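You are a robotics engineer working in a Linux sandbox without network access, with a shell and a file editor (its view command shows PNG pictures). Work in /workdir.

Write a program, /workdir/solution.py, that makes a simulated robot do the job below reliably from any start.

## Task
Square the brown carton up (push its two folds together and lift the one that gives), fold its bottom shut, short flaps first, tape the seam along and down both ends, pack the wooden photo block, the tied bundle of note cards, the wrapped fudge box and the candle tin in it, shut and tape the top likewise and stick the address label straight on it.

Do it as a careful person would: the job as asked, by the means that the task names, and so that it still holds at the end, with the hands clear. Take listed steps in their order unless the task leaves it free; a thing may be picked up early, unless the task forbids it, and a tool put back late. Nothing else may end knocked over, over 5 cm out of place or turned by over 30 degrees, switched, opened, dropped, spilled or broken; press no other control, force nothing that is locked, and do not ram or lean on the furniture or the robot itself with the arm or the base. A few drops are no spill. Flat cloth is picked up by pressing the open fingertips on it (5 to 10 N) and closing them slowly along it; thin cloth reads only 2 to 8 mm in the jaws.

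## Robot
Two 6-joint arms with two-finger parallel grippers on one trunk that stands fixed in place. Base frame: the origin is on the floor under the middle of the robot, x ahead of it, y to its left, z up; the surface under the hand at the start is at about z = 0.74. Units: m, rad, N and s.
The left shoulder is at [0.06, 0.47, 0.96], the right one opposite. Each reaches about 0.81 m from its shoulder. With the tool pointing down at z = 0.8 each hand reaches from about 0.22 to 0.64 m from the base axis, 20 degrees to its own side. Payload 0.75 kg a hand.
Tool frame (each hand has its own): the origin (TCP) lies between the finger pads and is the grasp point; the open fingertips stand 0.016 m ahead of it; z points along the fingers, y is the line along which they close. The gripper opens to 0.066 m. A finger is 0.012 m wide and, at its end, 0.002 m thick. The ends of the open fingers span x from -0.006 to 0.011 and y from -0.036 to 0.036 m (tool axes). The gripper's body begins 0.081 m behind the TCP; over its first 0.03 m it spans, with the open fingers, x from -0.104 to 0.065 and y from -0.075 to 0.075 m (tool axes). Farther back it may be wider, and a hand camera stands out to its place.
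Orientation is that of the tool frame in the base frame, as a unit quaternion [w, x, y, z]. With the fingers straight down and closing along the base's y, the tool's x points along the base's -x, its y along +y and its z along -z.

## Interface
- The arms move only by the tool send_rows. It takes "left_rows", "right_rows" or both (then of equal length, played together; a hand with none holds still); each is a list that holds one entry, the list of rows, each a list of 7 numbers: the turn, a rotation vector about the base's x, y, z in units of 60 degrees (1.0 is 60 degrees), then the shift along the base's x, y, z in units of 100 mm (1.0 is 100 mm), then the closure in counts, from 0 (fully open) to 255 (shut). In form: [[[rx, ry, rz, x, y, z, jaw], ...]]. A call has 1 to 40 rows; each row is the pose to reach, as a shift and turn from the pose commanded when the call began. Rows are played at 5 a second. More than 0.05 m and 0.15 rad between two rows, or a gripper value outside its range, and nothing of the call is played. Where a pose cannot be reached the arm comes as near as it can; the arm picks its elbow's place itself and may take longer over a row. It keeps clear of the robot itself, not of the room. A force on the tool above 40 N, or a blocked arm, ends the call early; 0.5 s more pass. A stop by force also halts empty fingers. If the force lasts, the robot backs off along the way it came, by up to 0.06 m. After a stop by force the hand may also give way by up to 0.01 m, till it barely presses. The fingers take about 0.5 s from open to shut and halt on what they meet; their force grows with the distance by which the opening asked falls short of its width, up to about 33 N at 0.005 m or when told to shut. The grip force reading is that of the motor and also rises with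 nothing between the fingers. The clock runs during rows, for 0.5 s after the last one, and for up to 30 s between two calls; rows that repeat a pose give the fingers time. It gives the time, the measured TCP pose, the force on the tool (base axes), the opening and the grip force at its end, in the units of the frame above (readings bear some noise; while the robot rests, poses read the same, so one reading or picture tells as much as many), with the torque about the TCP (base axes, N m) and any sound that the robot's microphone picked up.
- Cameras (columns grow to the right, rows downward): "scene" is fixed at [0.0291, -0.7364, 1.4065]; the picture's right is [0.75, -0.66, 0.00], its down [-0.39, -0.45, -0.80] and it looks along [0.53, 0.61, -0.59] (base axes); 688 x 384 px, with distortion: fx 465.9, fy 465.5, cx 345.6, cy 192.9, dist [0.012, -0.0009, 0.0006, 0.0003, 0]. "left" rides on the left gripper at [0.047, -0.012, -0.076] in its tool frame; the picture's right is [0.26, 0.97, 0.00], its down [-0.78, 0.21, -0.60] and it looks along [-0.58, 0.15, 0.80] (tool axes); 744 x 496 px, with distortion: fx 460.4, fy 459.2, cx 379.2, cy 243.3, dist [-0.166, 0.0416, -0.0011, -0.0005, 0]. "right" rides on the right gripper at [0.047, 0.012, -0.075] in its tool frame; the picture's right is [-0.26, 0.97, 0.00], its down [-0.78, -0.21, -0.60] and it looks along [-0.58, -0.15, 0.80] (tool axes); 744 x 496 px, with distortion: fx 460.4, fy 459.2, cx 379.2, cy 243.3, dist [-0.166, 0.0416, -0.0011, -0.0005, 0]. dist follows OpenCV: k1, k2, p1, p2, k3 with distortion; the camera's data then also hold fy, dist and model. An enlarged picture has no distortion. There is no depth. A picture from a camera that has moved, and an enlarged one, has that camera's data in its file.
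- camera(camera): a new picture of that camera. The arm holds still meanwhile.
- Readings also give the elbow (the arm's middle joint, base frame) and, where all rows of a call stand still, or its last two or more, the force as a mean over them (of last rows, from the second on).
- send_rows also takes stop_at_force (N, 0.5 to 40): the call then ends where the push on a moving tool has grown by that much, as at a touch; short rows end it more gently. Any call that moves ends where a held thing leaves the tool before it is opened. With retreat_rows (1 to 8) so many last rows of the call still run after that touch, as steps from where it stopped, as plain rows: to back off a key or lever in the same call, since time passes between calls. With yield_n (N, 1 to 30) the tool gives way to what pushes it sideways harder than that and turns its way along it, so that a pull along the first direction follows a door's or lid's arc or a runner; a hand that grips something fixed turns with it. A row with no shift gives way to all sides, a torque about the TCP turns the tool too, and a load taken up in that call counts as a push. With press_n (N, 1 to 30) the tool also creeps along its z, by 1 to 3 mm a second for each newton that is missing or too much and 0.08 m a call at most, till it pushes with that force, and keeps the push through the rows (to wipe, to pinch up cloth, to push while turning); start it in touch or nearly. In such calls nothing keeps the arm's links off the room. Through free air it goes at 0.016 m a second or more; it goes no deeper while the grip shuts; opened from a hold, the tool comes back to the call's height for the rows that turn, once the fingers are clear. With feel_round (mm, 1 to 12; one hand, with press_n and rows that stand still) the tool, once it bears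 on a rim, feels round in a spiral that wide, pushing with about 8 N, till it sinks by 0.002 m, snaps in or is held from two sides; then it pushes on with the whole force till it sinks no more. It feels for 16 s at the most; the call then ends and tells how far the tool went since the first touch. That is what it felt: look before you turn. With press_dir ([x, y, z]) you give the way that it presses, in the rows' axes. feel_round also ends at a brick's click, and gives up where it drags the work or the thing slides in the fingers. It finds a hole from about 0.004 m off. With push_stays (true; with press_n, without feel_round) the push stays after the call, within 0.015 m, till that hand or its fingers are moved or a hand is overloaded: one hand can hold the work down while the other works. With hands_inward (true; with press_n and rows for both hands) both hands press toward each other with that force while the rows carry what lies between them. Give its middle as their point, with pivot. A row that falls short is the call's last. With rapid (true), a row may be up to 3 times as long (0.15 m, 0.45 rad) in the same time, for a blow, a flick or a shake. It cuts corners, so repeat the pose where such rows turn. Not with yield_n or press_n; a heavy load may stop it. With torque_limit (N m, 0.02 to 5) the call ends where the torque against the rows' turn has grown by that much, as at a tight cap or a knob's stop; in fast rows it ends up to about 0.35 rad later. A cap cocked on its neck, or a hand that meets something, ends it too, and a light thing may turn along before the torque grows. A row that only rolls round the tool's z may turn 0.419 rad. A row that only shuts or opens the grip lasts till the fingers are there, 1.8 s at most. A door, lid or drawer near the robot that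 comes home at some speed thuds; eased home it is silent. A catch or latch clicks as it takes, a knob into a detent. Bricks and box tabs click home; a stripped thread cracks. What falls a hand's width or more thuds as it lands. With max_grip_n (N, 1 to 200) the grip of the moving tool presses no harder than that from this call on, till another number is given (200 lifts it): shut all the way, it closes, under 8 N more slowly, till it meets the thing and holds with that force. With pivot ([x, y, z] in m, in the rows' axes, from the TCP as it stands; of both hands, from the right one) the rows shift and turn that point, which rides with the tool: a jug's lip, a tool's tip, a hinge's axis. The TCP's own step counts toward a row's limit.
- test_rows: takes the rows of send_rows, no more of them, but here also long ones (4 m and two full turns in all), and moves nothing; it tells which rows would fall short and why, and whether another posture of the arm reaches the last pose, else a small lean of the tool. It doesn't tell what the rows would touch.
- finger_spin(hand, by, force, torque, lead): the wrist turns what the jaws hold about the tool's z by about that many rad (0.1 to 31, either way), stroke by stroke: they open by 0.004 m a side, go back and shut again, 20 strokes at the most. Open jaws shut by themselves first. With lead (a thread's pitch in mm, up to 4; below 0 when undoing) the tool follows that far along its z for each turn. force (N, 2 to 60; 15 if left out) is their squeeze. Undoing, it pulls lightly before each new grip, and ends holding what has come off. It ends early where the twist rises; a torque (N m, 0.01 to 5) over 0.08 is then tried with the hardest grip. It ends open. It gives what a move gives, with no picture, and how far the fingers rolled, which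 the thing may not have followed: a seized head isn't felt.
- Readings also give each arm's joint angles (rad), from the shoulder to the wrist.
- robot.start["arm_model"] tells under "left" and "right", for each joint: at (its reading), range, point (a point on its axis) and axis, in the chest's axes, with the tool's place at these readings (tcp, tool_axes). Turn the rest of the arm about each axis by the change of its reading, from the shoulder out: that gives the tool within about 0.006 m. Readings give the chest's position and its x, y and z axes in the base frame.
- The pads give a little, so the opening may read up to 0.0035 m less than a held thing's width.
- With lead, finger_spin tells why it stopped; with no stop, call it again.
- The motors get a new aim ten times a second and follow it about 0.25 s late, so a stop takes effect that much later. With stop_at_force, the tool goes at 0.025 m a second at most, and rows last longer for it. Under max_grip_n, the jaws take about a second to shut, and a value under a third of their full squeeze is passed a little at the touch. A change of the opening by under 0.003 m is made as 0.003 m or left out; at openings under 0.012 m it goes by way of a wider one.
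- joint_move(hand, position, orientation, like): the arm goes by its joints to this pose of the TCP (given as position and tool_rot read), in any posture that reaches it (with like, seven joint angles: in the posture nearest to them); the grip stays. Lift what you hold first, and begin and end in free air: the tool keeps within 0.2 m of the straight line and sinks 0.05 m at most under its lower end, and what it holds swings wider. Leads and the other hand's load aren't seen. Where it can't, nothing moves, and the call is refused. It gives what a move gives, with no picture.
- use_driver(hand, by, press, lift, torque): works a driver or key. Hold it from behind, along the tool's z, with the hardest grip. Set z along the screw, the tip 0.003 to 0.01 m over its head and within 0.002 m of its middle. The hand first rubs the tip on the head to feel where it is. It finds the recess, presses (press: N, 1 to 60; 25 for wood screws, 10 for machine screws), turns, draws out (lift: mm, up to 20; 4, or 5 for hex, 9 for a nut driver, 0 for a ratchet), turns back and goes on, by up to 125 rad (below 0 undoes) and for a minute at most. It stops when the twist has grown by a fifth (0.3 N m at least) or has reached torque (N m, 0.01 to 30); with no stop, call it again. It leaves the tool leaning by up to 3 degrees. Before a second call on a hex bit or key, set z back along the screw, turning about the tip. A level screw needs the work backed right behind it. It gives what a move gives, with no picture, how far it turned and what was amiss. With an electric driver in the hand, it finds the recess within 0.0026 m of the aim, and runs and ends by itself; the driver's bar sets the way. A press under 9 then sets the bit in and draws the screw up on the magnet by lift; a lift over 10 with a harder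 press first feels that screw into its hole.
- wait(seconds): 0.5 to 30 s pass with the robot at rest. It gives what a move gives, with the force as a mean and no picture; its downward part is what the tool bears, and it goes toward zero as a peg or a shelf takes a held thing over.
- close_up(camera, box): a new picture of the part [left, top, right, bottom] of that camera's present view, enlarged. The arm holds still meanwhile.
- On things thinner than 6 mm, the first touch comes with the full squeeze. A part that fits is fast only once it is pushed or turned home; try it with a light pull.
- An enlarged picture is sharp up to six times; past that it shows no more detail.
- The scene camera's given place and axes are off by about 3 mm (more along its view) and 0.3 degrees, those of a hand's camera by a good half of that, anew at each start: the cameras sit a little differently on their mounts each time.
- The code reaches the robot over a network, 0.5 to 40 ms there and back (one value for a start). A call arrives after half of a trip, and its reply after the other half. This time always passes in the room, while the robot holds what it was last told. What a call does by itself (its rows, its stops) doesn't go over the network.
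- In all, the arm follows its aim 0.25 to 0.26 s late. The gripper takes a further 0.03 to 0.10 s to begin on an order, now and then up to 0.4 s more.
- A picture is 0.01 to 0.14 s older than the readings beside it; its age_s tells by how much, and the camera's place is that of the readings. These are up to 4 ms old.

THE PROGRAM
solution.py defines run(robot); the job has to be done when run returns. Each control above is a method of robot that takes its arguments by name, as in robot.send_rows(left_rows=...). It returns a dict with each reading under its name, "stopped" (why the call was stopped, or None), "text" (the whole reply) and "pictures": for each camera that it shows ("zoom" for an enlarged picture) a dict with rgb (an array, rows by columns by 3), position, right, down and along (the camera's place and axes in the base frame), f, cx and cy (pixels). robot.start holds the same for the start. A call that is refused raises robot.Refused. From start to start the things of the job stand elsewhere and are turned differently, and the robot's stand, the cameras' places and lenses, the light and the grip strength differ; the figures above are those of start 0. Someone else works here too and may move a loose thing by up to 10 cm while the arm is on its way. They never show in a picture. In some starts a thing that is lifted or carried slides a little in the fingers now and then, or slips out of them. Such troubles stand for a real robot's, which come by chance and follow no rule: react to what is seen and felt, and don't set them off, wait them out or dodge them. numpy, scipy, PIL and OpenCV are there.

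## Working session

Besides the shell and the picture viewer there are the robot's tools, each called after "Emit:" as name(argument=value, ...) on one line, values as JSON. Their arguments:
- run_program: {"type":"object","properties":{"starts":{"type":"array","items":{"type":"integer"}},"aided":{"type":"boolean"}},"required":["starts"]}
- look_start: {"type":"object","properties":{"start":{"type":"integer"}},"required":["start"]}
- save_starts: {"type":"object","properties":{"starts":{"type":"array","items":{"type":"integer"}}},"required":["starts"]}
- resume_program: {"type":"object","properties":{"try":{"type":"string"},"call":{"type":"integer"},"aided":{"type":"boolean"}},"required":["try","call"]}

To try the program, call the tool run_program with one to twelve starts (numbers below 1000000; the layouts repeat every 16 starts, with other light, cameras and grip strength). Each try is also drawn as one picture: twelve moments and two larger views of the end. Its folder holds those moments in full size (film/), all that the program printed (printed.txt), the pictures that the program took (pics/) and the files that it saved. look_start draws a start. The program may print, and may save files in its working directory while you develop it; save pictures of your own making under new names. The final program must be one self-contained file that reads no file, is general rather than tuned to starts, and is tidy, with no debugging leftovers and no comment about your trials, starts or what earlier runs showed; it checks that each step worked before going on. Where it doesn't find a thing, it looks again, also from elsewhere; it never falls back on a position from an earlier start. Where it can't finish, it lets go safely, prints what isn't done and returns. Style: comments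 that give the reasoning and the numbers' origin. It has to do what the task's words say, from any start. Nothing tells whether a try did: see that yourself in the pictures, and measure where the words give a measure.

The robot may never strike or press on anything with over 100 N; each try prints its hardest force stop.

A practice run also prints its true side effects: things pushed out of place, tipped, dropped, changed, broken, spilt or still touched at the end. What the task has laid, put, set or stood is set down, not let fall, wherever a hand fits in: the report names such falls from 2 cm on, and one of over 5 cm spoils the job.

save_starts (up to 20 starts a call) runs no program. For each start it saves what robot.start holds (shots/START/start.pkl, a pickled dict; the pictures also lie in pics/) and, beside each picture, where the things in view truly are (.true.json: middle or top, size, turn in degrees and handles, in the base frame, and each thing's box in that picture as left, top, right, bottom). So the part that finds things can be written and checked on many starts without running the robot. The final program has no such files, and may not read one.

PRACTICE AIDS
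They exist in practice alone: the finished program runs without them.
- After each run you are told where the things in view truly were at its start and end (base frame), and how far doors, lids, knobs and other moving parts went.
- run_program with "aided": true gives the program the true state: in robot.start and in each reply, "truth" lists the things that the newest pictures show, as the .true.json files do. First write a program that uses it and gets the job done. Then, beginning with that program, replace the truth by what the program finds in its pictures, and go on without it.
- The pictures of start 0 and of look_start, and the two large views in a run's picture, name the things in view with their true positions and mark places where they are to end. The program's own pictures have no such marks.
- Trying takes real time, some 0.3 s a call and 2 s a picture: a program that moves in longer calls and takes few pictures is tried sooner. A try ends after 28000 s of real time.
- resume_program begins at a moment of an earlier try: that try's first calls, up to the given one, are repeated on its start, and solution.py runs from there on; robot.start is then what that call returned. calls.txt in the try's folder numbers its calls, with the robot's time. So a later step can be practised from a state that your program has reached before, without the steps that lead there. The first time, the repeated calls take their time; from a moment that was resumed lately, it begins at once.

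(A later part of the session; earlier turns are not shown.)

```bash
cd /workdir && cat src/a_base.py src/b_cam.py src/c_room.py src/d_arm.py
```

```text
import collections
import contextlib
import copy
import functools
import itertools
import math

import numpy as np
import cv2
from scipy.linalg import block_diag
from scipy.sparse.csgraph import shortest_path
from scipy.spatial import cKDTree
from scipy.spatial.transform import Rotation

X, Y, Z = np.eye(3)
DEG = math.pi / 180
SIDES = ("left", "right")
TABLE = 0.74
OPEN, SHUT = 0.066, 0.0  # openings of the jaws


class Failed(Exception):
    """A step did not work out."""


class Moved(Failed):
    """A thing isn't where it was, so the step has to be planned anew."""


class NoRoom(Failed):
    """No plan was found, so trying again is of no use."""


def vec(*a):
    return np.array(a, float)


def unit(v):
    v = np.asarray(v, float)
    return v / (np.linalg.norm(v) + 1e-12)


def rot(axis, angle=None):
    """Rotation matrix from an axis and angle, or from a rotation vector."""
    v = np.asarray(axis, float) if angle is None else unit(axis) * angle
    return cv2.Rodrigues(v.reshape(3, 1).copy())[0]


def rot_x(a):
    c, s = math.cos(a), math.sin(a)
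    return np.array([[1, 0, 0], [0, c, -s], [0, s, c]])


def rot_y(a):
    c, s = math.cos(a), math.sin(a)
    return np.array([[c, 0, s], [0, 1, 0], [-s, 0, c]])


def rot_z(a):
    c, s = math.cos(a), math.sin(a)
    return np.array([[c, -s, 0], [s, c, 0], [0, 0, 1]])


def rotvec(R):
    return Rotation.from_matrix(R).as_rotvec()


def pose(p=(0, 0, 0), R=None):
    T = np.eye(4)
    T[:3, 3] = p
    if R is not None:
        T[:3, :3] = R
    return T


def inv(T):
    return pose(-T[:3, :3].T @ T[:3, 3], T[:3, :3].T)


def apply(T, p):
    return np.asarray(p, float) @ T[:3, :3].T + T[:3, 3]


def shifted(T, d):
    return pose(T[:3, 3] + d, T[:3, :3])


def aim(z, y):
    """Tool axes with the fingers along z, closing as nearly along y as that allows."""
    z = unit(z)
    x = unit(cross(y, z))
    return np.column_stack([x, cross(z, x), z])


def blend(A, B, s):
    R = rot(rotvec(B[:3, :3] @ A[:3, :3].T) * s) @ A[:3, :3]
    return pose(A[:3, 3] + s * (B[:3, 3] - A[:3, 3]), R)


def gap(A, B):
    """Distance and angle between two poses."""
    return np.linalg.norm(B[:3, 3] - A[:3, 3]), np.linalg.norm(rotvec(B[:3, :3] @ A[:3, :3].T))


def line(A, B, step=0.025, turn=0.1):
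    """Poses from A (left out) to B in even steps."""
    d, a = gap(A, B)
    n = max(1, math.ceil(d / step), math.ceil(a / turn))
    return [blend(A, B, (i + 1) / n) for i in range(n)]


def wrap(a, period=2 * math.pi):
    return (a + period / 2) % period - period / 2


def cross(a, b):
    return vec(a[1] * b[2] - a[2] * b[1], a[2] * b[0] - a[0] * b[2], a[0] * b[1] - a[1] * b[0])


def heading(a):
    return vec(math.cos(a), math.sin(a), 0)


class View:
    """One picture with its camera."""

    def __init__(self, pic):
        self.rgb = np.ascontiguousarray(pic["rgb"])
        self.h, self.w = self.rgb.shape[:2]
        axes = np.column_stack([pic["right"], pic["down"], pic["along"]])
        u, _, vt = np.linalg.svd(axes)
        self.T = pose(pic["position"], u @ vt)
        self.K = np.array([[pic["f"], 0, pic["cx"]], [0, pic.get("fy", pic["f"]), pic["cy"]], [0, 0, 1.0]])
        self.dist = np.array(pic.get("dist", np.zeros(5)), float)

    def project(self, pts, T=None):
        T = self.T if T is None else T
        c = (np.asarray(pts, float) - T[:3, 3]) @ T[:3, :3]
        depth = np.maximum(c[..., 2], 1e-3)
        x, y = c[..., 0] / depth, c[..., 1] / depth
        r2 = np.minimum(x * x + y * y, 2.0)
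        k1, k2, p1, p2, k3 = self.dist
        s = 1 + r2 * (k1 + r2 * (k2 + r2 * k3))
        xd = x * s + 2 * p1 * x * y + p2 * (r2 + 2 * x * x)
        yd = y * s + p1 * (r2 + 2 * y * y) + 2 * p2 * x * y
        return np.stack([self.K[0, 0] * xd + self.K[0, 2], self.K[1, 1] * yd + self.K[1, 2]], -1)

    def rays(self, uv):
        n = cv2.undistortPointsIter(np.asarray(uv, float).reshape(-1, 1, 2), self.K, self.dist, None, None,
                                    (cv2.TERM_CRITERIA_COUNT, 20, 0)).reshape(-1, 2)
        return np.c_[n, np.ones(len(n))] @ self.T[:3, :3].T


class Solid:
    """A box with half sizes `half` at the pose T; `round_` rounds its upright edges, up to a cylinder."""

    def __init__(self, T, half, round_=0.0):
        self.T, self.half, self.round = T, np.array(half, float), round_

    def distance(self, points):
        q = np.abs((points - self.T[:3, 3]) @ self.T[:3, :3]) - self.half
        xy = q[:, :2] + self.round
        flat = np.linalg.norm(np.maximum(xy, 0), axis=1) + np.minimum(xy.max(1), 0) - self.round
        return np.hypot(np.maximum(flat, 0), np.maximum(q[:, 2], 0)) + np.minimum(np.maximum(flat, q[:, 2]), 0)

    def moved(self, T):
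        return Solid(T @ self.T, self.half, self.round)

    def grown(self, by):
        return Solid(self.T, np.maximum(self.half + by, 1e-4), self.round and self.round + by)

    def skin(self, step=0.02):
        """Points on the surface."""
        grid = np.stack(np.meshgrid(*[np.linspace(-h, h, math.ceil(2 * h / step) + 1) for h in self.half]), -1)
        p = grid.reshape(-1, 3)
        p = p[(np.abs(p) > self.half - 1e-9).any(1)]
        core = np.clip(p[:, :2], self.round - self.half[:2], self.half[:2] - self.round)
        out = p[:, :2] - core
        p[:, :2] = core + out * np.minimum(1, self.round / (np.linalg.norm(out, axis=1, keepdims=True) + 1e-9))
        return apply(self.T, p)

    def hides(self, eye, points):
        """Which of the points lie behind this solid, seen from `eye`."""
        a, d = apply(inv(self.T), eye), (points - eye) @ self.T[:3, :3] + 1e-12
        t = np.sort([(-self.half - a) / d, (self.half - a) / d], axis=0)
        near, far = t[0].max(1), np.minimum(t[1].min(1), 1)
        hit = (near < far) & (far > 0)
        if self.round:
            hit &= self.distance(eye + (points - eye) * ((near + far) / 2)[:, None]) < 0
        return hit

    def edges(self, eye, step):
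        """The edges that face `eye`, cut into pieces: both ends of each piece, in own axes."""
        e, h = apply(inv(self.T), eye), self.half
        lines = []
        if self.round:
            a = np.linspace(0, 2 * math.pi, max(12, round(2 * math.pi * h[0] / step)) + 1)
            rim = np.c_[np.cos(a), np.sin(a), 0 * a] * h[0]
            for s in (-1, 1):
                ends = rim + Z * s * h[2]
                lines += [(p, q) for p, q in zip(ends, ends[1:]) if s * e[2] > h[2] or (e - p)[:2] @ p[:2] > 0]
                side = h[0] * heading(math.atan2(e[1], e[0]) + s * math.acos(min(1, h[0] / math.hypot(e[0], e[1]))))
                lines.append((side - Z * h[2], side + Z * h[2]))
        else:
            for k, s, t in itertools.product(range(3), (-1, 1), (-1, 1)):
                i, j = (k + 1) % 3, (k + 2) % 3
                if h[k] > 0.004 and (s * e[i] > h[i] or t * e[j] > h[j]):
                    lines.append(np.roll([(-1, s, t), (1, s, t)], k, axis=1) * h)
        cuts = [np.linspace(p, q, max(1, round(np.linalg.norm(q - p) / step)) + 1) for p, q in lines]
        return np.concatenate([np.stack([c[:-1], c[1:]], 1) for c in cuts] or [np.zeros((0, 2, 3))])


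def block(x0, x1, y0, y1, z0, z1):
    return Solid(pose(vec(x0 + x1, y0 + y1, z0 + z1) / 2), vec(x1 - x0, y1 - y0, z1 - z0) / 2)


def drum(x, y, radius, z0, z1):
    return Solid(pose(vec(x, y, (z0 + z1) / 2)), (radius, radius, (z1 - z0) / 2), radius)


def rod(a, b, half):
    return Solid(pose((a + b) / 2, aim(b - a, Y + 0.1 * X)), (half, half, np.linalg.norm(b - a) / 2 + half / 2))


def put(parts, T):
    return [part.moved(T) for part in parts]


def on_table(x, y, yaw, z=0.0):
    return pose((x, y, TABLE + z), rot_z(yaw))


def place_of(T):
    return vec(T[0, 3], T[1, 3], math.atan2(T[1, 0], T[0, 0]))


def spread_out(p, places):
    """A thing's points p as they lie at each of many places (x, y, yaw)."""
    c, s = np.cos(places[:, 2:]), np.sin(places[:, 2:])
    return np.stack(np.broadcast_arrays(places[:, :1] + c * p[:, 0] - s * p[:, 1],
                                        places[:, 1:2] + s * p[:, 0] + c * p[:, 1], TABLE + p[:, 2]), -1)


TIP = 0.016  # the fingertips stand this far ahead of the TCP
# A finger in sections: distance behind its tip, half width along the tool's x, thickness along y.
FINGER = [(0.0, 0.006, 0.002), (0.068, 0.028, 0.028), (0.09, 0.02, 0.03)]
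# The rest of the hand in tool axes, from the data sheet's bounds: finger rail, hand camera, bracket, motors.
HAND = [block(-0.02, 0.02, -0.075, 0.075, -0.102, -0.076), block(0.028, 0.065, -0.026, 0.026, -0.097, -0.064),
        block(-0.104, -0.062, -0.022, 0.022, -0.14, -0.095), block(-0.07, 0.0, -0.022, 0.022, -0.16, -0.125),
        block(-0.028, 0.028, -0.032, 0.032, -0.22, -0.1)]
HAND_SKIN = np.concatenate([part.skin(0.025) for part in HAND])


@functools.lru_cache(maxsize=64)
def finger_skin(width, beyond=0.0):
    """Points on both fingers in tool axes, from `beyond` behind the tips on."""
    back, half, thick = np.transpose(FINGER)
    return np.array([(s * np.interp(b, back, half), side * (width / 2 + t * np.interp(b, back, thick)), TIP - b)
                     for b in (0.0, 0.01, 0.02, 0.035, 0.05, 0.068, 0.09) if b >= beyond
                     for s in (-1, 0, 1) for t in (0, 1) for side in (-1, 1)])


def clearance(points, solids, enough=0.05):
    """How near the points come to the solids; any distance over `enough` counts as that."""
    low, high = points.min(0, initial=math.inf), points.max(0, initial=-math.inf)
    for solid in solids:
        size = np.abs(solid.T[:3, :3]) @ solid.half
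        if np.maximum(low - solid.T[:3, 3] - size, solid.T[:3, 3] - size - high).max() < max(enough, 0):
            enough = min(enough, solid.distance(points).min())
    return enough


# A soft joint comes to rest short of its aim: by its friction (rad, against the way it last moved) and by its
# share of the weight (rad per N m). Both are this arm type's figures, from commanded against read angles.
FRICTION_LAG = vec(4.3, 11.0, 9.3, 3.5, 2.7, 5.5) * 1e-3
WEIGHT_LAG = vec(0.0, 2.0, 2.1, 12.0, 7.7, 0.0) * 1e-3
SOFTNESS = vec(13.5, 4.0, 4.5, 13.0, 6.0, 50.0) * 1e-3  # rad per N m that a joint gives under a push


def at_tip(p, R):
    """The tool pose that puts the fingertips at p."""
    return pose(p - R[:, 2] * TIP, R)


def tip_of(T):
    return T[:3, 3] + T[:3, 2] * TIP


def hand_at(p, toward_x, toward_y, closing):
    """The fingertips at p, pointing down, with the hand leaning toward x and y by these angles (degrees)."""
    return at_tip(vec(*p), aim(-vec(math.tan(toward_x * DEG), math.tan(toward_y * DEG), 1), closing))


def joint_gap(a, b):
    """The length of a move by the joints; the first three carry the hand farther."""
    return np.abs((b - a) * vec(1.6, 1.6, 1.6, 1, 1, 1)).max(-1)


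def joint_line(a, b, step=0.12):
    """Joint angles from a (left out) to b, by default in steps that fit a row each."""
    return np.linspace(a, b, max(1, math.ceil(joint_gap(a, b) / step)) + 1)[1:]


def quaternion(R):
    x, y, z, w = Rotation.from_matrix(R).as_quat()
    return [float(w), float(x), float(y), float(z)]


class Arm:
    """One arm. `read` and `cmd` are in the motors' terms; `pose` and `goal` are true poses in the room."""

    def __init__(self, side, start):
        self.side = side
        self.motors, self.chain = (Chain(start["arm_model"][side], np.array(start["chest position"]), side)
                                   for _ in range(2))  # as the readings have it, and as it truly stands
        self.offset = np.zeros(6)  # true minus read joint angles, found by calibration
        self.way = np.zeros(6)  # -1..1: the way each joint last moved
        self.trim = np.zeros(6)  # what settling has added to the command
        self.carry()
        self.push, self.push_at = np.zeros(3), vec(0, 0, TIP)  # the force that the tool is to exert, and where
        self.jaw = OPEN
        self.astray = True  # the robot's commanded pose is known only roughly; at the start the arm has sagged from it
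        self.take(start)
        self.mount = inv(self.read) @ View(start["pictures"][side]).T
        self.rest()

    def take(self, reply):
        s = self.side
        w, x, y, z = reply[s + "_tool_rot"]
        self.read = pose(reply[s + "_position"], Rotation.from_quat([x, y, z, w]).as_matrix())
        joints = np.delete(np.array(reply[s + "_joint angles"]), 2) * self.chain.sign
        self.flip = joints[4] < 0
        q = self.motors.ik(self.read, self.flip)
        self.q_read = joints if q is None or np.abs(q - joints).max() > 0.02 else q
        self.force = np.array(reply[s + "_contact_force"])
        self.torque = np.array(reply[s + "_ft_torque"])
        self.width = reply[s + "_gripper_width"]

    @property
    def q(self):
        return self.q_read + self.offset

    @property
    def pose(self):
        return self.chain.fk(self.q)

    @property
    def tip(self):
        return tip_of(self.pose)

    @property
    def lag(self):
        """How far the tool is from where it was sent."""
        return self.pose[:3, 3] - self.goal[:3, 3]

    def rest(self):
        """The commanded pose is the measured one, as after a stop."""
        self.cmd, self.goal, self.q_goal = self.read.copy(), self.pose, self.q
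        self.way, self.trim = np.zeros(6), np.zeros(6)

    def ease(self, T, flip=False):
        """How far the joints stay from their limits at this pose (rad); below 0 it is out of reach."""
        q = self.chain.ik(T, flip)
        return -1.0 if q is None else min(self.chain.margin(q - self.offset), abs(q[4]) - 0.15)

    def skin(self, q, width):
        """Points on the hand, on what it holds and round the forearm, which is about 0.07 m thick."""
        elbow, wrist, T, axes = self.chain.links(q)
        forearm = np.linspace(wrist, elbow, 7)[:, None] + 0.038 * np.array([-Z, axes[1], -axes[1]])
        return np.r_[apply(T, np.r_[HAND_SKIN, finger_skin(width), self.held]), forearm.reshape(-1, 3)]

    @property
    def solids(self):
        elbow, wrist, T, _ = self.chain.links(self.q)
        back, half, thick = np.transpose(FINGER)
        fingers = [block(-np.interp(b, back, half), np.interp(b, back, half),
                         *sorted(side * (self.width / 2 + vec(0, np.interp(b, back, thick)))), TIP - b, TIP - b + 0.023)
                   for b in (0.023, 0.046, 0.069, 0.092) for side in (-1, 1)]
        return put(HAND + fingers, T) + [rod(wrist, elbow, 0.04), rod(elbow, self.chain.shoulder, 0.045)]

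    def carry(self, thing=None, grasp=np.eye(4), load=0.0):
        """Note what the hand holds, the tool's pose in that thing's axes, and its mass."""
        self.thing, self.grasp, self.load = thing, grasp, load
        parts = put(thing.parts, inv(grasp)) if thing else []
        self.held = np.concatenate([part.skin(0.03) for part in parts] or [np.zeros((0, 3))])
        self.load_at = self.held.mean(0) if thing else np.zeros(3)

    def command(self, T):
        """The motor angles to ask for so that the tool comes to rest at the true pose T."""
        q = self.chain.ik(T, self.flip)
        if q is None or self.chain.margin(q - self.offset) < -0.1:
            raise Failed(f"the {self.side} arm can't reach {np.round(T[:3, 3], 3)}")
        self.way = np.clip(self.way + (q - self.q_goal) / 0.003, -1, 1)
        self.trim *= np.exp(-np.abs(q - self.q_goal) / 0.1)
        self.goal, self.q_goal = T, q
        sag = WEIGHT_LAG * self.chain.weight_torques(q, self.load, self.load_at)
        give = SOFTNESS * self.chain.push_torques(q, self.push, self.push_at)
        q = q - self.offset - sag + give + FRICTION_LAG * self.way + self.trim
        return np.clip(q, self.chain.low + 0.01, self.chain.high - 0.01)


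class Rig:
    """The robot: both arms, moved by true poses, and the cameras."""

    def __init__(self, robot):
        self.robot = robot
        self.left, self.right = self.arms = [Arm(side, robot.start) for side in SIDES]
        self.heard = ""  # the text of the last reply

    def call(self, name, **args):
        reply = getattr(self.robot, name)(**args)
        self.heard = reply["text"]
        if "left_position" in reply:
            for arm in self.arms:
                arm.take(reply)
        return reply

    def play(self, paths, jaws=None, pushes=None, **options):
        """Move arms along lists of true poses, together; `jaws` gives new openings, `pushes` a push for each pose."""
        count = max(len(p) for p in paths.values())
        jaws = {arm: (jaws or {}).get(arm, arm.jaw) for arm in paths}
        steps = []
        last = {arm: arm.cmd for arm in paths}
        for i in range(count):
            for arm in pushes or ():
                arm.push = pushes[arm][i]
            to = {arm: arm.motors.fk(arm.command(p[min(i, len(p) - 1)])) for arm, p in paths.items()}
            # A row may be 0.05 m and 0.15 rad long.
            n = max(len(line(last[arm], to[arm], 0.048, 0.145)) for arm in paths)
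            steps += [{arm: blend(last[arm], to[arm], (k + 1) / n) for arm in paths} for k in range(n)]
            last = to
        for i in range(0, len(steps), 40):
            args = {}
            for arm in paths:
                rows = [np.r_[rotvec(s[arm][:3, :3] @ arm.cmd[:3, :3].T) / (60 * DEG),
                              (s[arm][:3, 3] - arm.cmd[:3, 3]) * 10, round(255 * (1 - jaws[arm] / OPEN))].tolist()
                        for s in steps[i:i + 40]]
                args[arm.side + "_rows"] = [rows]
            reply = self.call("send_rows", **args, **options)
            for arm in paths:
                arm.cmd, arm.jaw = steps[i:i + 40][-1][arm], jaws[arm]
            self.check(reply, paths)

    def check(self, reply, moved):
        if reply["stopped"] and "now the measured one" in reply["text"]:
            for arm in self.arms:
                arm.rest()
        elif reply["stopped"] or "out of reach" in reply["text"]:
            for arm in moved:
                arm.rest()
                arm.astray = True
        else:
            return
        raise Failed(f"a move ended early: {reply['stopped'] or 'out of reach'}")

    def go(self, arm, *poses, step=0.025, turn=0.1, jaw=None, **options):
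        """Straight lines through the poses."""
        path = []
        for T in poses:
            path += line(path[-1] if path else arm.goal, T, step, turn)
        self.play({arm: path}, None if jaw is None else {arm: jaw}, **options)

    def both(self, left, right, step=0.025, turn=0.1, jaws=None, **options):
        goals = dict(zip(self.arms, (left, right)))
        n = max(len(line(arm.goal, T, step, turn)) for arm, T in goals.items())
        self.play({arm: [blend(arm.goal, T, (i + 1) / n) for i in range(n)] for arm, T in goals.items()},
                  jaws, **options)

    def shift(self, arm, d, **options):
        self.go(arm, shifted(arm.goal, d), **options)

    def grip(self, arm, jaw, **options):
        self.play({arm: [arm.goal]}, {arm: jaw}, **options)

    def swing(self, arm, T):
        """Through free air by the joints, which keeps off the wrist's singular line."""
        q = arm.chain.ik(T, arm.flip)
        if q is None:
            raise Failed(f"the {arm.side} arm can't reach {np.round(T[:3, 3], 3)}")
        self.play({arm: [arm.chain.fk(p) for p in joint_line(arm.q_goal, q)]})

    def jump(self, arm, q):
        """A short joint_move. It can bend the wrist the other way, and it sets the commanded pose anew."""
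        before, arm.flip = arm.flip, q[4] < 0
        try:
            asked = arm.command(arm.chain.fk(q))
        finally:
            arm.flip = before
        arm.cmd, arm.astray = arm.motors.fk(asked), False
        like = np.insert(asked * arm.chain.sign, 2, 0).tolist()
        self.check(self.call("joint_move", hand=arm.side, position=arm.cmd[:3, 3].tolist(),
                             orientation=quaternion(arm.cmd[:3, :3]), like=like), [arm])

    def regain(self):
        """Make sure that the commanded poses are known."""
        for arm in self.arms:
            if arm.astray:
                self.jump(arm, arm.q - vec(0, 0.05, 0, 0, 0, 0))

    def settle(self, *arms, within=0.0015, tries=2):
        """In free air: trim the command until the readings say that the tool is at its goal."""
        for _ in range(tries):
            off = [arm for arm in arms if np.linalg.norm(arm.lag) > within]
            if not off:
                return
            for arm in off:
                miss = np.clip(arm.q_goal - arm.q, -0.04, 0.04)
                # A joint that must turn back has to cross its friction band first.
                back = (miss * arm.way < 0) & (np.abs(miss) > 0.002)
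                arm.trim += np.where(miss * arm.way < 0, 0, 0.8 * miss)
                arm.way = np.where(back, 0.8 * np.sign(miss), arm.way)
            self.play({arm: [arm.goal] for arm in off})

    def look(self, source):
        """A picture from an arm's camera or, with None, from the scene camera; a hand's has its true pose."""
        name = source.side if source else "scene"
        return self.placed(View(self.call("camera", camera=name)["pictures"][name]), source)

    def zoom(self, source, box):
        reply = self.call("close_up", camera=source.side if source else "scene", box=[int(b) for b in box])
        return self.placed(View(reply["pictures"]["zoom"]), source)

    def placed(self, view, source):
        view.arm = source
        if source:
            view.q_read, view.width = source.q_read.copy(), source.width
            view.T = source.pose @ source.mount
        return view
```

```bash
cd /workdir && cat src/f_sight.py src/g_things.py
```

```text
# Colours as steps from the table's grey in the plane (log R/G, log B/G), where light and shadow look alike:
# the step's direction and spread in degrees, and the lengths at which it begins to count, counts fully, is too long.
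PAINTS = {"card": (-57, 14, 0.10, 0.22, 0.8), "mint": (-147, 28, 0.03, 0.10, 0.5), "pink": (15, 25, 0.06, 0.16, 0.7),
          "purple": (62, 20, 0.08, 0.30, 1.6), "photo": (-96, 16, 0.08, 0.30, 2.0), "red": (-4, 16, 0.25, 0.60, 2.5),
          "orange": (-66, 16, 0.55, 0.85, 2.5), "slate": (120, 30, 0.015, 0.05, 0.25)}


def sample(image, uv, fill=0.0):
    """The image's values at the pixels uv."""
    flat = np.clip(uv, -9, 9999).astype(np.float32).reshape(-1, 2)
    rows = np.resize(flat, (len(flat) // 500 + 1, 500, 2))  # remap takes no side over 32767
    out = cv2.remap(image, rows, None, cv2.INTER_LINEAR, borderValue=(fill,) * 3)
    return out.reshape((-1,) + image.shape[2:])[:len(flat)].reshape(uv.shape[:-1] + image.shape[2:])


class Picture:
    """A view made ready for searching. `grey` is the table's colour in that camera, `hidden_by` what is in the way."""

    def __init__(self, view, grey=(0, 0), hidden_by=()):
        self.view, self.eye, self.hidden_by = view, view.T[:3, 3], list(hidden_by)
        self.image = cv2.GaussianBlur(view.rgb.astype(np.float32), (0, 0), 0.8)
        free = ~finger_mask(view, 8) if view.arm else np.ones((view.h, view.w), bool)
        self.free = cv2.erode(free.astype(np.float32), np.ones((5, 5)), borderValue=0)
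        log = np.log(cv2.GaussianBlur(self.image, (0, 0), 1.0) + 4)
        self.light = log[..., 1] - np.median(log[..., 1][free])
        self.chroma = log[..., ::2] - log[..., 1:2] - np.float32(grey)
        self.paints = {}

    def paint(self, name):
        """How much each pixel looks like that paint, 0 to 1."""
        if name not in self.paints:
            length = np.linalg.norm(self.chroma, axis=2)
            if name == "light":
                like = np.clip((self.light + 1.4) / 1.7, 0, 1)
            elif name == "edge":
                layers = np.dstack([self.light, 1.5 * self.chroma])
                slope = np.linalg.norm(np.dstack(np.gradient(layers, axis=(0, 1))), axis=2)
                like = cv2.GaussianBlur(np.clip(slope / 0.05 - 0.4, 0, 1), (0, 0), 1.5)
            else:
                way, spread, some, full, most = PAINTS[name]
                off = wrap(np.arctan2(self.chroma[..., 1], self.chroma[..., 0]) / DEG - way, 360) / spread
                like = np.exp(-off ** 4 / 2) * np.interp(length, (some, full, most, most * 1.2), (0, 1, 1, 0))
            self.paints[name] = like.astype(np.float32)
        return self.paints[name]

    def pixels(self, points):
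        """Where the points show, and whether they do."""
        uv = self.view.project(points)
        seen = (sample(self.free, uv) > 0.99) & ((points - self.eye) @ self.view.T[:3, 2] > 0.03)
        for solid in self.hidden_by:
            seen &= ~solid.hides(self.eye, points.reshape(-1, 3)).reshape(seen.shape)
        return uv, seen

    def contrast(self, ends, reach):
        """For pieces of line in the picture: their normals, and the edge strength at offsets along these."""
        along = ends[:, 1] - ends[:, 0]
        normal = np.c_[-along[:, 1], along[:, 0]] / (np.linalg.norm(along, axis=1, keepdims=True) + 1e-9)
        offsets = np.arange(-reach - 1, reach + 1.01, 0.5)
        points = ends[:, :1] + along[:, None] * np.linspace(0.1, 0.9, 7)[:, None]
        uv = points[:, :, None] + normal[:, None, None] * offsets[:, None]
        # Averaging along the piece wipes out grain and print. Steps count relative to the brightness, so that
        # they are the same in a shadow; a step in colour counts more, as no shadow makes one.
        rgb = sample(self.image, uv).mean(1)
        step = (rgb[:, 4:] - rgb[:, :-4]) / (rgb[:, 4:] + rgb[:, :-4] + 24) * 2
        grey = step.mean(2)
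        strength = np.sqrt(grey ** 2 + 4 * ((step - grey[..., None]) ** 2).sum(2))
        return normal, offsets[2:-2], strength * (sample(self.free, uv[:, 3, 2:-2]) > 0.99)


def table_grey(views):
    """The table's colour in these views of one camera: the commonest nearly grey colour at its level."""
    spots = np.stack(np.meshgrid(np.arange(0.3, 0.6, 0.004), np.arange(-0.6, 0.15, 0.004), [TABLE]), -1).reshape(-1, 3)
    colours = []
    for view in views:
        picture = Picture(view)
        uv, seen = picture.pixels(spots)
        colours.append(sample(picture.chroma, uv[seen])[sample(picture.light, uv[seen]) > -0.3])
    counts, r, b = np.histogram2d(*np.concatenate(colours).T, bins=(60, 40), range=((-0.3, 0.3), (-0.22, 0.18)))
    i, j = np.unravel_index(cv2.GaussianBlur(counts, (0, 0), 1.5).argmax(), counts.shape)
    return vec(r[i], b[j]) + 0.005


def colour_match(pictures, spots, places):
    """For each place (x, y, yaw): how well the spots, a list of (paint, weight, points), look as they should."""
    score = np.zeros(len(places))
    for paint, weight, p in spots:
        points = spread_out(p, places)
        like, count = np.zeros(points.shape[:2]), np.zeros(points.shape[:2])
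        for picture in pictures:
            uv, seen = picture.pixels(points)
            like += sample(picture.paint(paint), uv) * seen
            count += seen
        score += weight * like.sum(1) / (count.sum(1) + 0.15 * len(p))  # a place that is barely seen scores little
    return score


def search(pictures, spots, low, high, step):
    """The place between `low` and `high` with the best colour match, on finer and finer grids."""
    low, high, step = vec(*low), vec(*high), vec(*step)
    for _ in range(3):
        axes = [np.linspace(a, b, math.ceil((b - a) / d - 1e-6) + 1) for a, b, d in zip(low, high, step)]
        places = np.stack(np.meshgrid(*axes), -1).reshape(-1, 3)
        score = np.concatenate([colour_match(pictures, spots, places[i:i + 3000]) for i in range(0, len(places), 3000)])
        best = places[score.argmax()]
        low, high, step = best - step * (high > low), best + step * (high > low), step / 2.5
    return best


def edge_misses(picture, variants, width, only=None, step=0.012):
    """Compare the edges of variants[0], a list of solids, with the picture, out to about `width` (m) beside them.

    Gives for each piece of edge in sight: how far off the picture shows it (pixels), how clearly (0 to 1), the
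    width in pixels, and how far it moves in each of the other variants.
    """
    parts = variants[0]
    own = [part.edges(picture.eye, step)[:None if only is None or k in only else 0] / part.half
           for k, part in enumerate(parts)]
    index = np.repeat(np.arange(len(parts)), [len(e) for e in own])
    ends = np.array([np.concatenate([apply(q.T, e * q.half) for q, e in zip(v, own)]) for v in variants])
    uv, seen = picture.pixels(ends[0])
    middle = ends[0].mean(1)
    keep = seen.all(1) & (np.linalg.norm(uv[:, 1] - uv[:, 0], axis=1) > 3)
    for k, part in enumerate(parts):
        keep &= (index == k) | ~part.grown(-0.0005).hides(picture.eye, middle)
    if not keep.any():
        return np.zeros(0), np.zeros(0), np.zeros(0), np.zeros((0, len(variants) - 1))
    sigma = np.maximum(width * picture.view.K[0, 0] / np.linalg.norm(middle[keep] - picture.eye, axis=1), 1.2)
    normal, offsets, strength = picture.contrast(uv[keep], math.ceil(min(2.5 * sigma.max(), 60)))
    peak = (strength >= np.roll(strength, 1, 1)) & (strength >= np.roll(strength, -1, 1))
    peak[:, [0, -1]] = False
    merit = peak * strength ** 2 / (strength ** 2 + 0.12 ** 2) * np.exp(-(offsets / sigma[:, None]) ** 2 / 2)
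    rows, at = np.arange(len(merit)), np.clip(merit.argmax(1), 1, len(offsets) - 2)
    a, b, c = (strength[rows, at + k] for k in (-1, 0, 1))
    miss = offsets[at] + np.clip(0.25 * (c - a) / np.maximum(2 * b - a - c, 1e-6), -0.25, 0.25)
    moved = picture.view.project(ends[:, keep].mean(2))
    return miss, merit[rows, at], sigma, ((moved[1:] - moved[0]) * normal).sum(2).T


def edge_marks(pictures, parts, width, only=None):
    """For each piece of the parts' edges in sight, how clearly the pictures show it: 0 to 1."""
    return np.minimum(np.concatenate([edge_misses(picture, [parts], width, only)[1] for picture in pictures]) / 0.4, 1)


class Fit:
    """Fits the edges of model(p), a list of solids, to pictures, starting at a guess for p with this spread.

    The band in which edges are looked for shrinks from `reach` to about a pixel.
    """

    def __init__(self, pictures, model, guess, spread, reach=0.006):
        guess, spread = np.array(guess, float), np.array(spread, float)
        self.p = guess.copy()
        for width in np.r_[np.geomspace(reach, 0.0012, 7), 0.0012]:
            variants = [model(self.p)] + [model(self.p + 1e-4 * e) for e in np.eye(len(guess))]
            H, g = np.diag(spread ** -2), (guess - self.p) / spread ** 2
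            for picture in pictures:
                miss, merit, sigma, J = edge_misses(picture, variants, width)
                weighted = J.T * merit / sigma ** 2 / 1e-4
                H, g = H + weighted @ J / 1e-4, g + weighted @ miss
            self.p = self.p + np.linalg.solve(H, g)
        self.doubt = np.sqrt(np.diag(np.linalg.inv(H)))
        marks = edge_marks(pictures, model(self.p), 0.0012)
        self.support = marks.sum() / (len(marks) + 3)  # the share of the edges that show; little if few are in sight


def patch(x0, x1, y0, y1, z, n=5, m=5):
    """An even grid of points on a level rectangle."""
    return np.array([(x, y, z) for x in np.linspace(x0, x1, n) for y in np.linspace(y0, y1, m)])


def ring(x, y, radius, z, n=16):
    return np.array([vec(x, y, z) + radius * heading(a) for a in np.arange(n) * 2 * math.pi / n])


def outline(a, b, z, n=6):
    """Points round a level rectangle with the half sizes a and b."""
    return np.array([p for s in (-1, 1) for t in np.linspace(-1, 1, 2 * n + 1)[1::2]
                     for p in ((s * a, t * b, z), (t * a, s * b, z))])


class Thing:
    """Something rigid on the table. `parts` and `spots` are in its own axes, with the origin on the table."""

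    def __init__(self, name, parts, spots, yaws, grid, least, details=(), clutter=()):
        self.name, self.parts, self.spots, self.yaws, self.grid = name, parts, spots, yaws, grid
        self.least = least  # the edge support and the colour score from which it counts as seen
        self.details = list(details)  # spots that are worth a test only near the thing
        self.clutter = list(clutter)  # parts that stand in the way but show no clean edges
        self.place = None  # x, y, yaw; None while it isn't known to lie on the table
        self.fallen = False  # it has slipped from the fingers, and its place is only a guess

    @property
    def T(self):
        return on_table(*self.place)

    @property
    def solids(self):
        return put(self.parts + self.clutter, self.T)

    def moved(self, T):
        """The same thing in another posture or at another level."""
        other = copy.copy(self)
        other.parts, other.clutter = put(self.parts, T), put(self.clutter, T)
        other.spots, other.details = ([(paint, weight, apply(T, p)) for paint, weight, p in spots]
                                      for spots in (self.spots, self.details))
        return other

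    def check(self, pictures, place, reach=0.006):
        """Whether the pictures show the thing at about this place; if so, its exact place is noted."""
        turn = 0.1 if self.yaws[1] > self.yaws[0] else 1e-4
        fit = Fit(pictures, lambda p: put(self.parts, on_table(*p)), place, (0.01, 0.01, turn), reach)
        return self.accept(fit, colour_match(pictures, self.spots, fit.p[None])[0])

    def accept(self, fit, colour):
        seen = fit.support > self.least[0] and colour > self.least[1]
        if seen:
            self.place = fit.p
        return seen

    def find(self, pictures, low, high):
        """The same for anywhere between two corners."""
        step, turn = self.grid
        place = search(pictures, self.spots, (*low, self.yaws[0]), (*high, self.yaws[1]), (step, step, turn))
        if self.details:
            place = search(pictures, self.spots + self.details, (*place[:2] - 0.02, self.yaws[0]),
                           (*place[:2] + 0.02, self.yaws[1]), (0.004, 0.004, 9 * DEG))
        return self.check(pictures, place, step / 4)


class Ware(Thing):
    """A thing to pack; its x runs across its narrow side. Without a length it is round."""

    def __init__(self, name, width, length, height, paint, least):
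        self.width, self.height, self.round = width, height, length is None
        self.grip_level = height - (0.012 if height < 0.03 else 0.014)
        a, b = width / 2, (length or width) / 2
        self.bay = block(-a - 0.018, a + 0.018, -0.015, 0.015, 0, height)  # with the room that the fingers need
        if self.round:
            part, yaws, details = drum(0, 0, a, 0, height), (0, 0), [("edge", 1, ring(0, 0, a, height))]
            spots = [(paint, 1, ring(0, 0, 0.65 * a, height, 10)), (paint, -0.5, ring(0, 0, a + 0.012, height, 10))]
        else:
            part, yaws = block(-a, a, -b, b, 0, height), (-90 * DEG, 90 * DEG)
            spots = [(paint, 1, patch(-0.6 * a, 0.6 * a, -0.7 * b, 0.7 * b, height, 2, 4)),
                     (paint, -0.5, outline(a + 0.012, b + 0.012, height, 2))]
            details = [("edge", 1.5, outline(a, b, height)), ("edge", -0.7, outline(a + 0.009, b + 0.009, height / 2))]
        super().__init__(name, [part], spots, yaws, (0.012, 60 * DEG), (0.55, least), details)


def wares():
    """In the order of packing. Only a part of the photo is of one colour."""
    return [Ware("photo block", 0.054, 0.076, 0.024, "photo", 0.04), Ware("note cards", 0.052, 0.074, 0.020, "mint", 0.3),
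            Ware("fudge box", 0.050, 0.068, 0.034, "pink", 0.3), Ware("candle tin", 0.052, None, 0.035, "purple", 0.3)]


def flat_carton():
    """Its x runs from the left fold to the right one; the bottom flaps lie toward -y, the robot's side."""
    spots = [("card", 1, np.r_[outline(0.155, 0.105, 0.006, 4), patch(-0.08, 0.08, -0.04, 0.04, 0.006, 2, 2)]),
             ("card", -1, outline(0.185, 0.133, 0.004, 4))]
    parts = [block(-0.171, 0.171, -0.048, 0.048, 0, 0.007), block(-0.169, 0.169, -0.119, 0.119, 0, 0.0069)]
    return Thing("flat carton", parts, spots, (-140 * DEG, -40 * DEG), (0.025, 12 * DEG), (0.38, 0.6))


GUN_AXIS = 0.029  # height of the lying gun's middle plane


def tape_gun():
    """The origin is under the roller, x points from the handle to the roller, y to the side of the tape roll."""
    parts = [block(-0.294, -0.167, 0.021, 0.042, 0.012, 0.046), drum(-0.1055, 0.060, 0.054, 0.005, 0.054),
             drum(0, 0, 0.012, 0.004, 0.054)]
    spots = [("red", 1, ring(-0.1055, 0.060, 0.025, 0.055, 8)), ("orange", 1, ring(-0.1055, 0.060, 0.046, 0.054, 10)),
             ("red", 1, patch(-0.285, -0.175, 0.028, 0.035, 0.046, 6, 2)),
             ("red", -0.5, patch(-0.285, -0.175, 0.0, 0.063, 0.03, 4, 2))]
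    return Thing("tape gun", parts, spots, (-60 * DEG, 60 * DEG), (0.016, 10 * DEG), (0.55, 1.8),
                 clutter=[block(-0.18, 0.0, 0.0, 0.06, 0, 0.054)])


LABEL_LEVEL = 0.075


def address_label():
    """The label on its feeder; x runs along it, from the end that stands out."""
    z = LABEL_LEVEL
    rim = np.r_[patch(-0.01, 0.075, -0.049, 0.049, z, 5, 2), patch(0.072, 0.072, -0.03, 0.03, z, 1, 4)]
    inner = patch(-0.045, 0.045, -0.03, 0.03, z, 5, 3)
    spots = [("light", 1, inner), ("light", -1, rim), ("slate", 1, rim), ("slate", -0.5, inner)]
    details = [("edge", 1, outline(0.057, 0.038, z)), ("light", 1, outline(0.054, 0.035, z))]
    return Thing("address label", [block(-0.057, 0.057, -0.038, 0.038, z - 0.0004, z)], spots, (-60 * DEG, 60 * DEG),
                 (0.012, 12 * DEG), (0.52, 0.6), details, [block(-0.034, 0.086, -0.06, 0.06, 0, z - 0.001)])


def straight_edge(pictures, low, high, span, across):
    """Find a long straight edge at the table's level that crosses the axis `across` (0 or 1) between low and high.

    Gives where it crosses, in the middle of the span.
    """
    places, along = np.arange(low, high, 0.002), np.linspace(*span, 14)
    slopes = np.arange(-4, 4.1, 0.5) * DEG
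    points = np.zeros((len(slopes), len(places), len(along), 3)) + TABLE
    points[..., across] = places[:, None] + slopes[:, None, None] * (along - along.mean())
    points[..., 1 - across] = along
    step, count = 0, 0
    for picture in pictures:
        (a, seen_a), (b, seen_b) = (picture.pixels(points + s * 0.003 * np.eye(3)[across]) for s in (-1, 1))
        seen = seen_a & seen_b & (sample(picture.paint("card"), b if across == 0 else a) < 0.3)
        step = step + np.clip(sample(picture.light, b) - sample(picture.light, a), -0.25, 0.25) * seen
        count = count + seen
    score = step.sum(2) / (count.sum(2) + 10) * (1 if across == 0 else -1)
    return places[np.unravel_index(score.argmax(), score.shape)[1]], score.max() / 0.25


CARD = 0.0035  # the card's thickness
LONG, WIDE = 0.1 + CARD / 2, 0.07 + CARD / 2  # from the box's middle to the middle planes of its walls
FLAP = 0.07
FOOT = block(-LONG, LONG, -WIDE, WIDE, 0, 0.01)
RIM_BOTTOM_UP, RIM_UPRIGHT = 0.167, 0.098  # height of the long flaps' creases; the short ones' lie 4 mm lower


class Box:
    """The squared carton, standing. Its x runs along the seam, toward the robot's right."""

    name = "box"

    def __init__(self, place, rim, flaps=(0, 0, 0, 0)):
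        self.place, self.rim = vec(*place), rim
        self.taped = False
        self.corner = 90 * DEG  # angle from the long walls to the short ones
        self.flaps = vec(*flaps) * DEG  # inward angles of the upper flaps at -x, +x (short) and -y, +y (long)

    @property
    def T(self):
        return on_table(*self.place)

    @property
    def top(self):
        return self.rim + CARD / 2

    @property
    def to_fold(self):
        """The angle from its x to the diagonal through the two edges that were the flat carton's folds."""
        return math.atan2(WIDE * math.sin(self.corner), LONG + WIDE * math.cos(self.corner))

    @property
    def state(self):
        return np.r_[self.place, self.corner, self.flaps]

    @property
    def parts(self):
        return self.model(np.r_[0, 0, 0, self.state[3:]], 0)

    @property
    def solids(self):
        return self.model(self.state)

    def model(self, p, level=TABLE):
        """The four walls, then their flaps. Taped shut, it is one block and the tape, which is 0.048 m wide."""
        if self.taped:
            u, v = LONG + CARD / 2, WIDE + CARD / 2
            parts = [block(-u, u, -v, v, 0, self.top), block(-u, u, -0.024, 0.024, self.top - 0.06, self.top)]
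            return put(parts, pose((p[0], p[1], level), rot_z(p[2])))
        u, v = X * LONG, heading(p[3]) * WIDE
        walls, flaps = [], []
        for middle, along, hinge, angle in zip((-u, u, -v, v), (-v, v, u, -u), self.rim - vec(4, 4, 0, 0) / 1e3, p[4:]):
            F = pose((p[0], p[1], level), rot_z(p[2])) @ pose(middle + Z * hinge, rot_z(math.atan2(along[1], along[0])))
            half = np.linalg.norm(along)
            walls.append(block(-half, half, -CARD / 2, CARD / 2, -hinge, 0).moved(F))
            flaps.append(block(CARD - half, half - CARD, -CARD / 2, CARD / 2, 0, FLAP).moved(F @ pose(R=rot_x(-angle))))
        return walls + flaps

    def fit(self, pictures, within, loose):
        """The best fit up to `within` from where the box is thought to be; the flaps in `loose` may stand anyhow."""
        spread = np.r_[0.01, 0.01, 0.1, 0.1, [0.15 if k in loose else 0.05 for k in range(4)]]
        spots = [("card", 1, np.concatenate([part.grown(-0.004).skin(0.05)[::2] for part in self.parts]))]
        span = vec(within, within, 0.15 + 3 * within)
        place = search(pictures, spots, self.place - span, self.place + span, (0.014, 0.014, 0.12))
        guesses = [self.state, np.r_[place, self.state[3:]]]
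        if within > 0.05:  # then it may also be turned, or out of square about a diagonal that stays
            guesses += [guesses[1] + np.r_[0, 0, turn - 0.4 * shear, shear, 0, 0, 0, 0] for turn in (-0.5, -0.25, 0, 0.25, 0.5)
                        for shear in ([0] if self.taped else [-0.6, -0.3, 0, 0.3])]
        fits = [Fit(pictures, self.model, guess, spread, 0.008) for guess in guesses]
        state = max(fits, key=lambda fit: fit.support).p
        for k in () if self.taped else loose:
            tries = [np.r_[state[:4 + k], a, state[5 + k:]] for a in np.arange(-90, 111, 4) * DEG]
            # Print and other creases give any angle marks of about 0.5, so only what lies above that counts.
            state = max(tries, key=lambda p: (edge_marks(pictures, self.model(p), 0.0025, [4 + k]) - 0.6).sum() -
                        abs(p[4 + k] - self.flaps[k]))
        return max(fits + [Fit(pictures, self.model, state, spread, 0.004)], key=lambda fit: fit.support)

    def find(self, pictures, within, loose=()):
        """Whether the box shows; if so, its state is noted. With loose flaps, the tape may have failed to hold them."""
        fit = self.fit(pictures, within, loose)
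        if self.taped and loose:
            sprung = Box(self.place, self.rim, (90, 90, 50, 50)).fit(pictures, within, loose)
            if sprung.support > fit.support and sprung.p[6:].min() < 75 * DEG:
                fit, self.taped = sprung, False
        return self.accept(fit)

    def accept(self, fit):
        seen = fit.support > 0.58
        if seen:
            self.place, self.corner, self.flaps = fit.p[:3], fit.p[3], fit.p[4:]
        return seen
```

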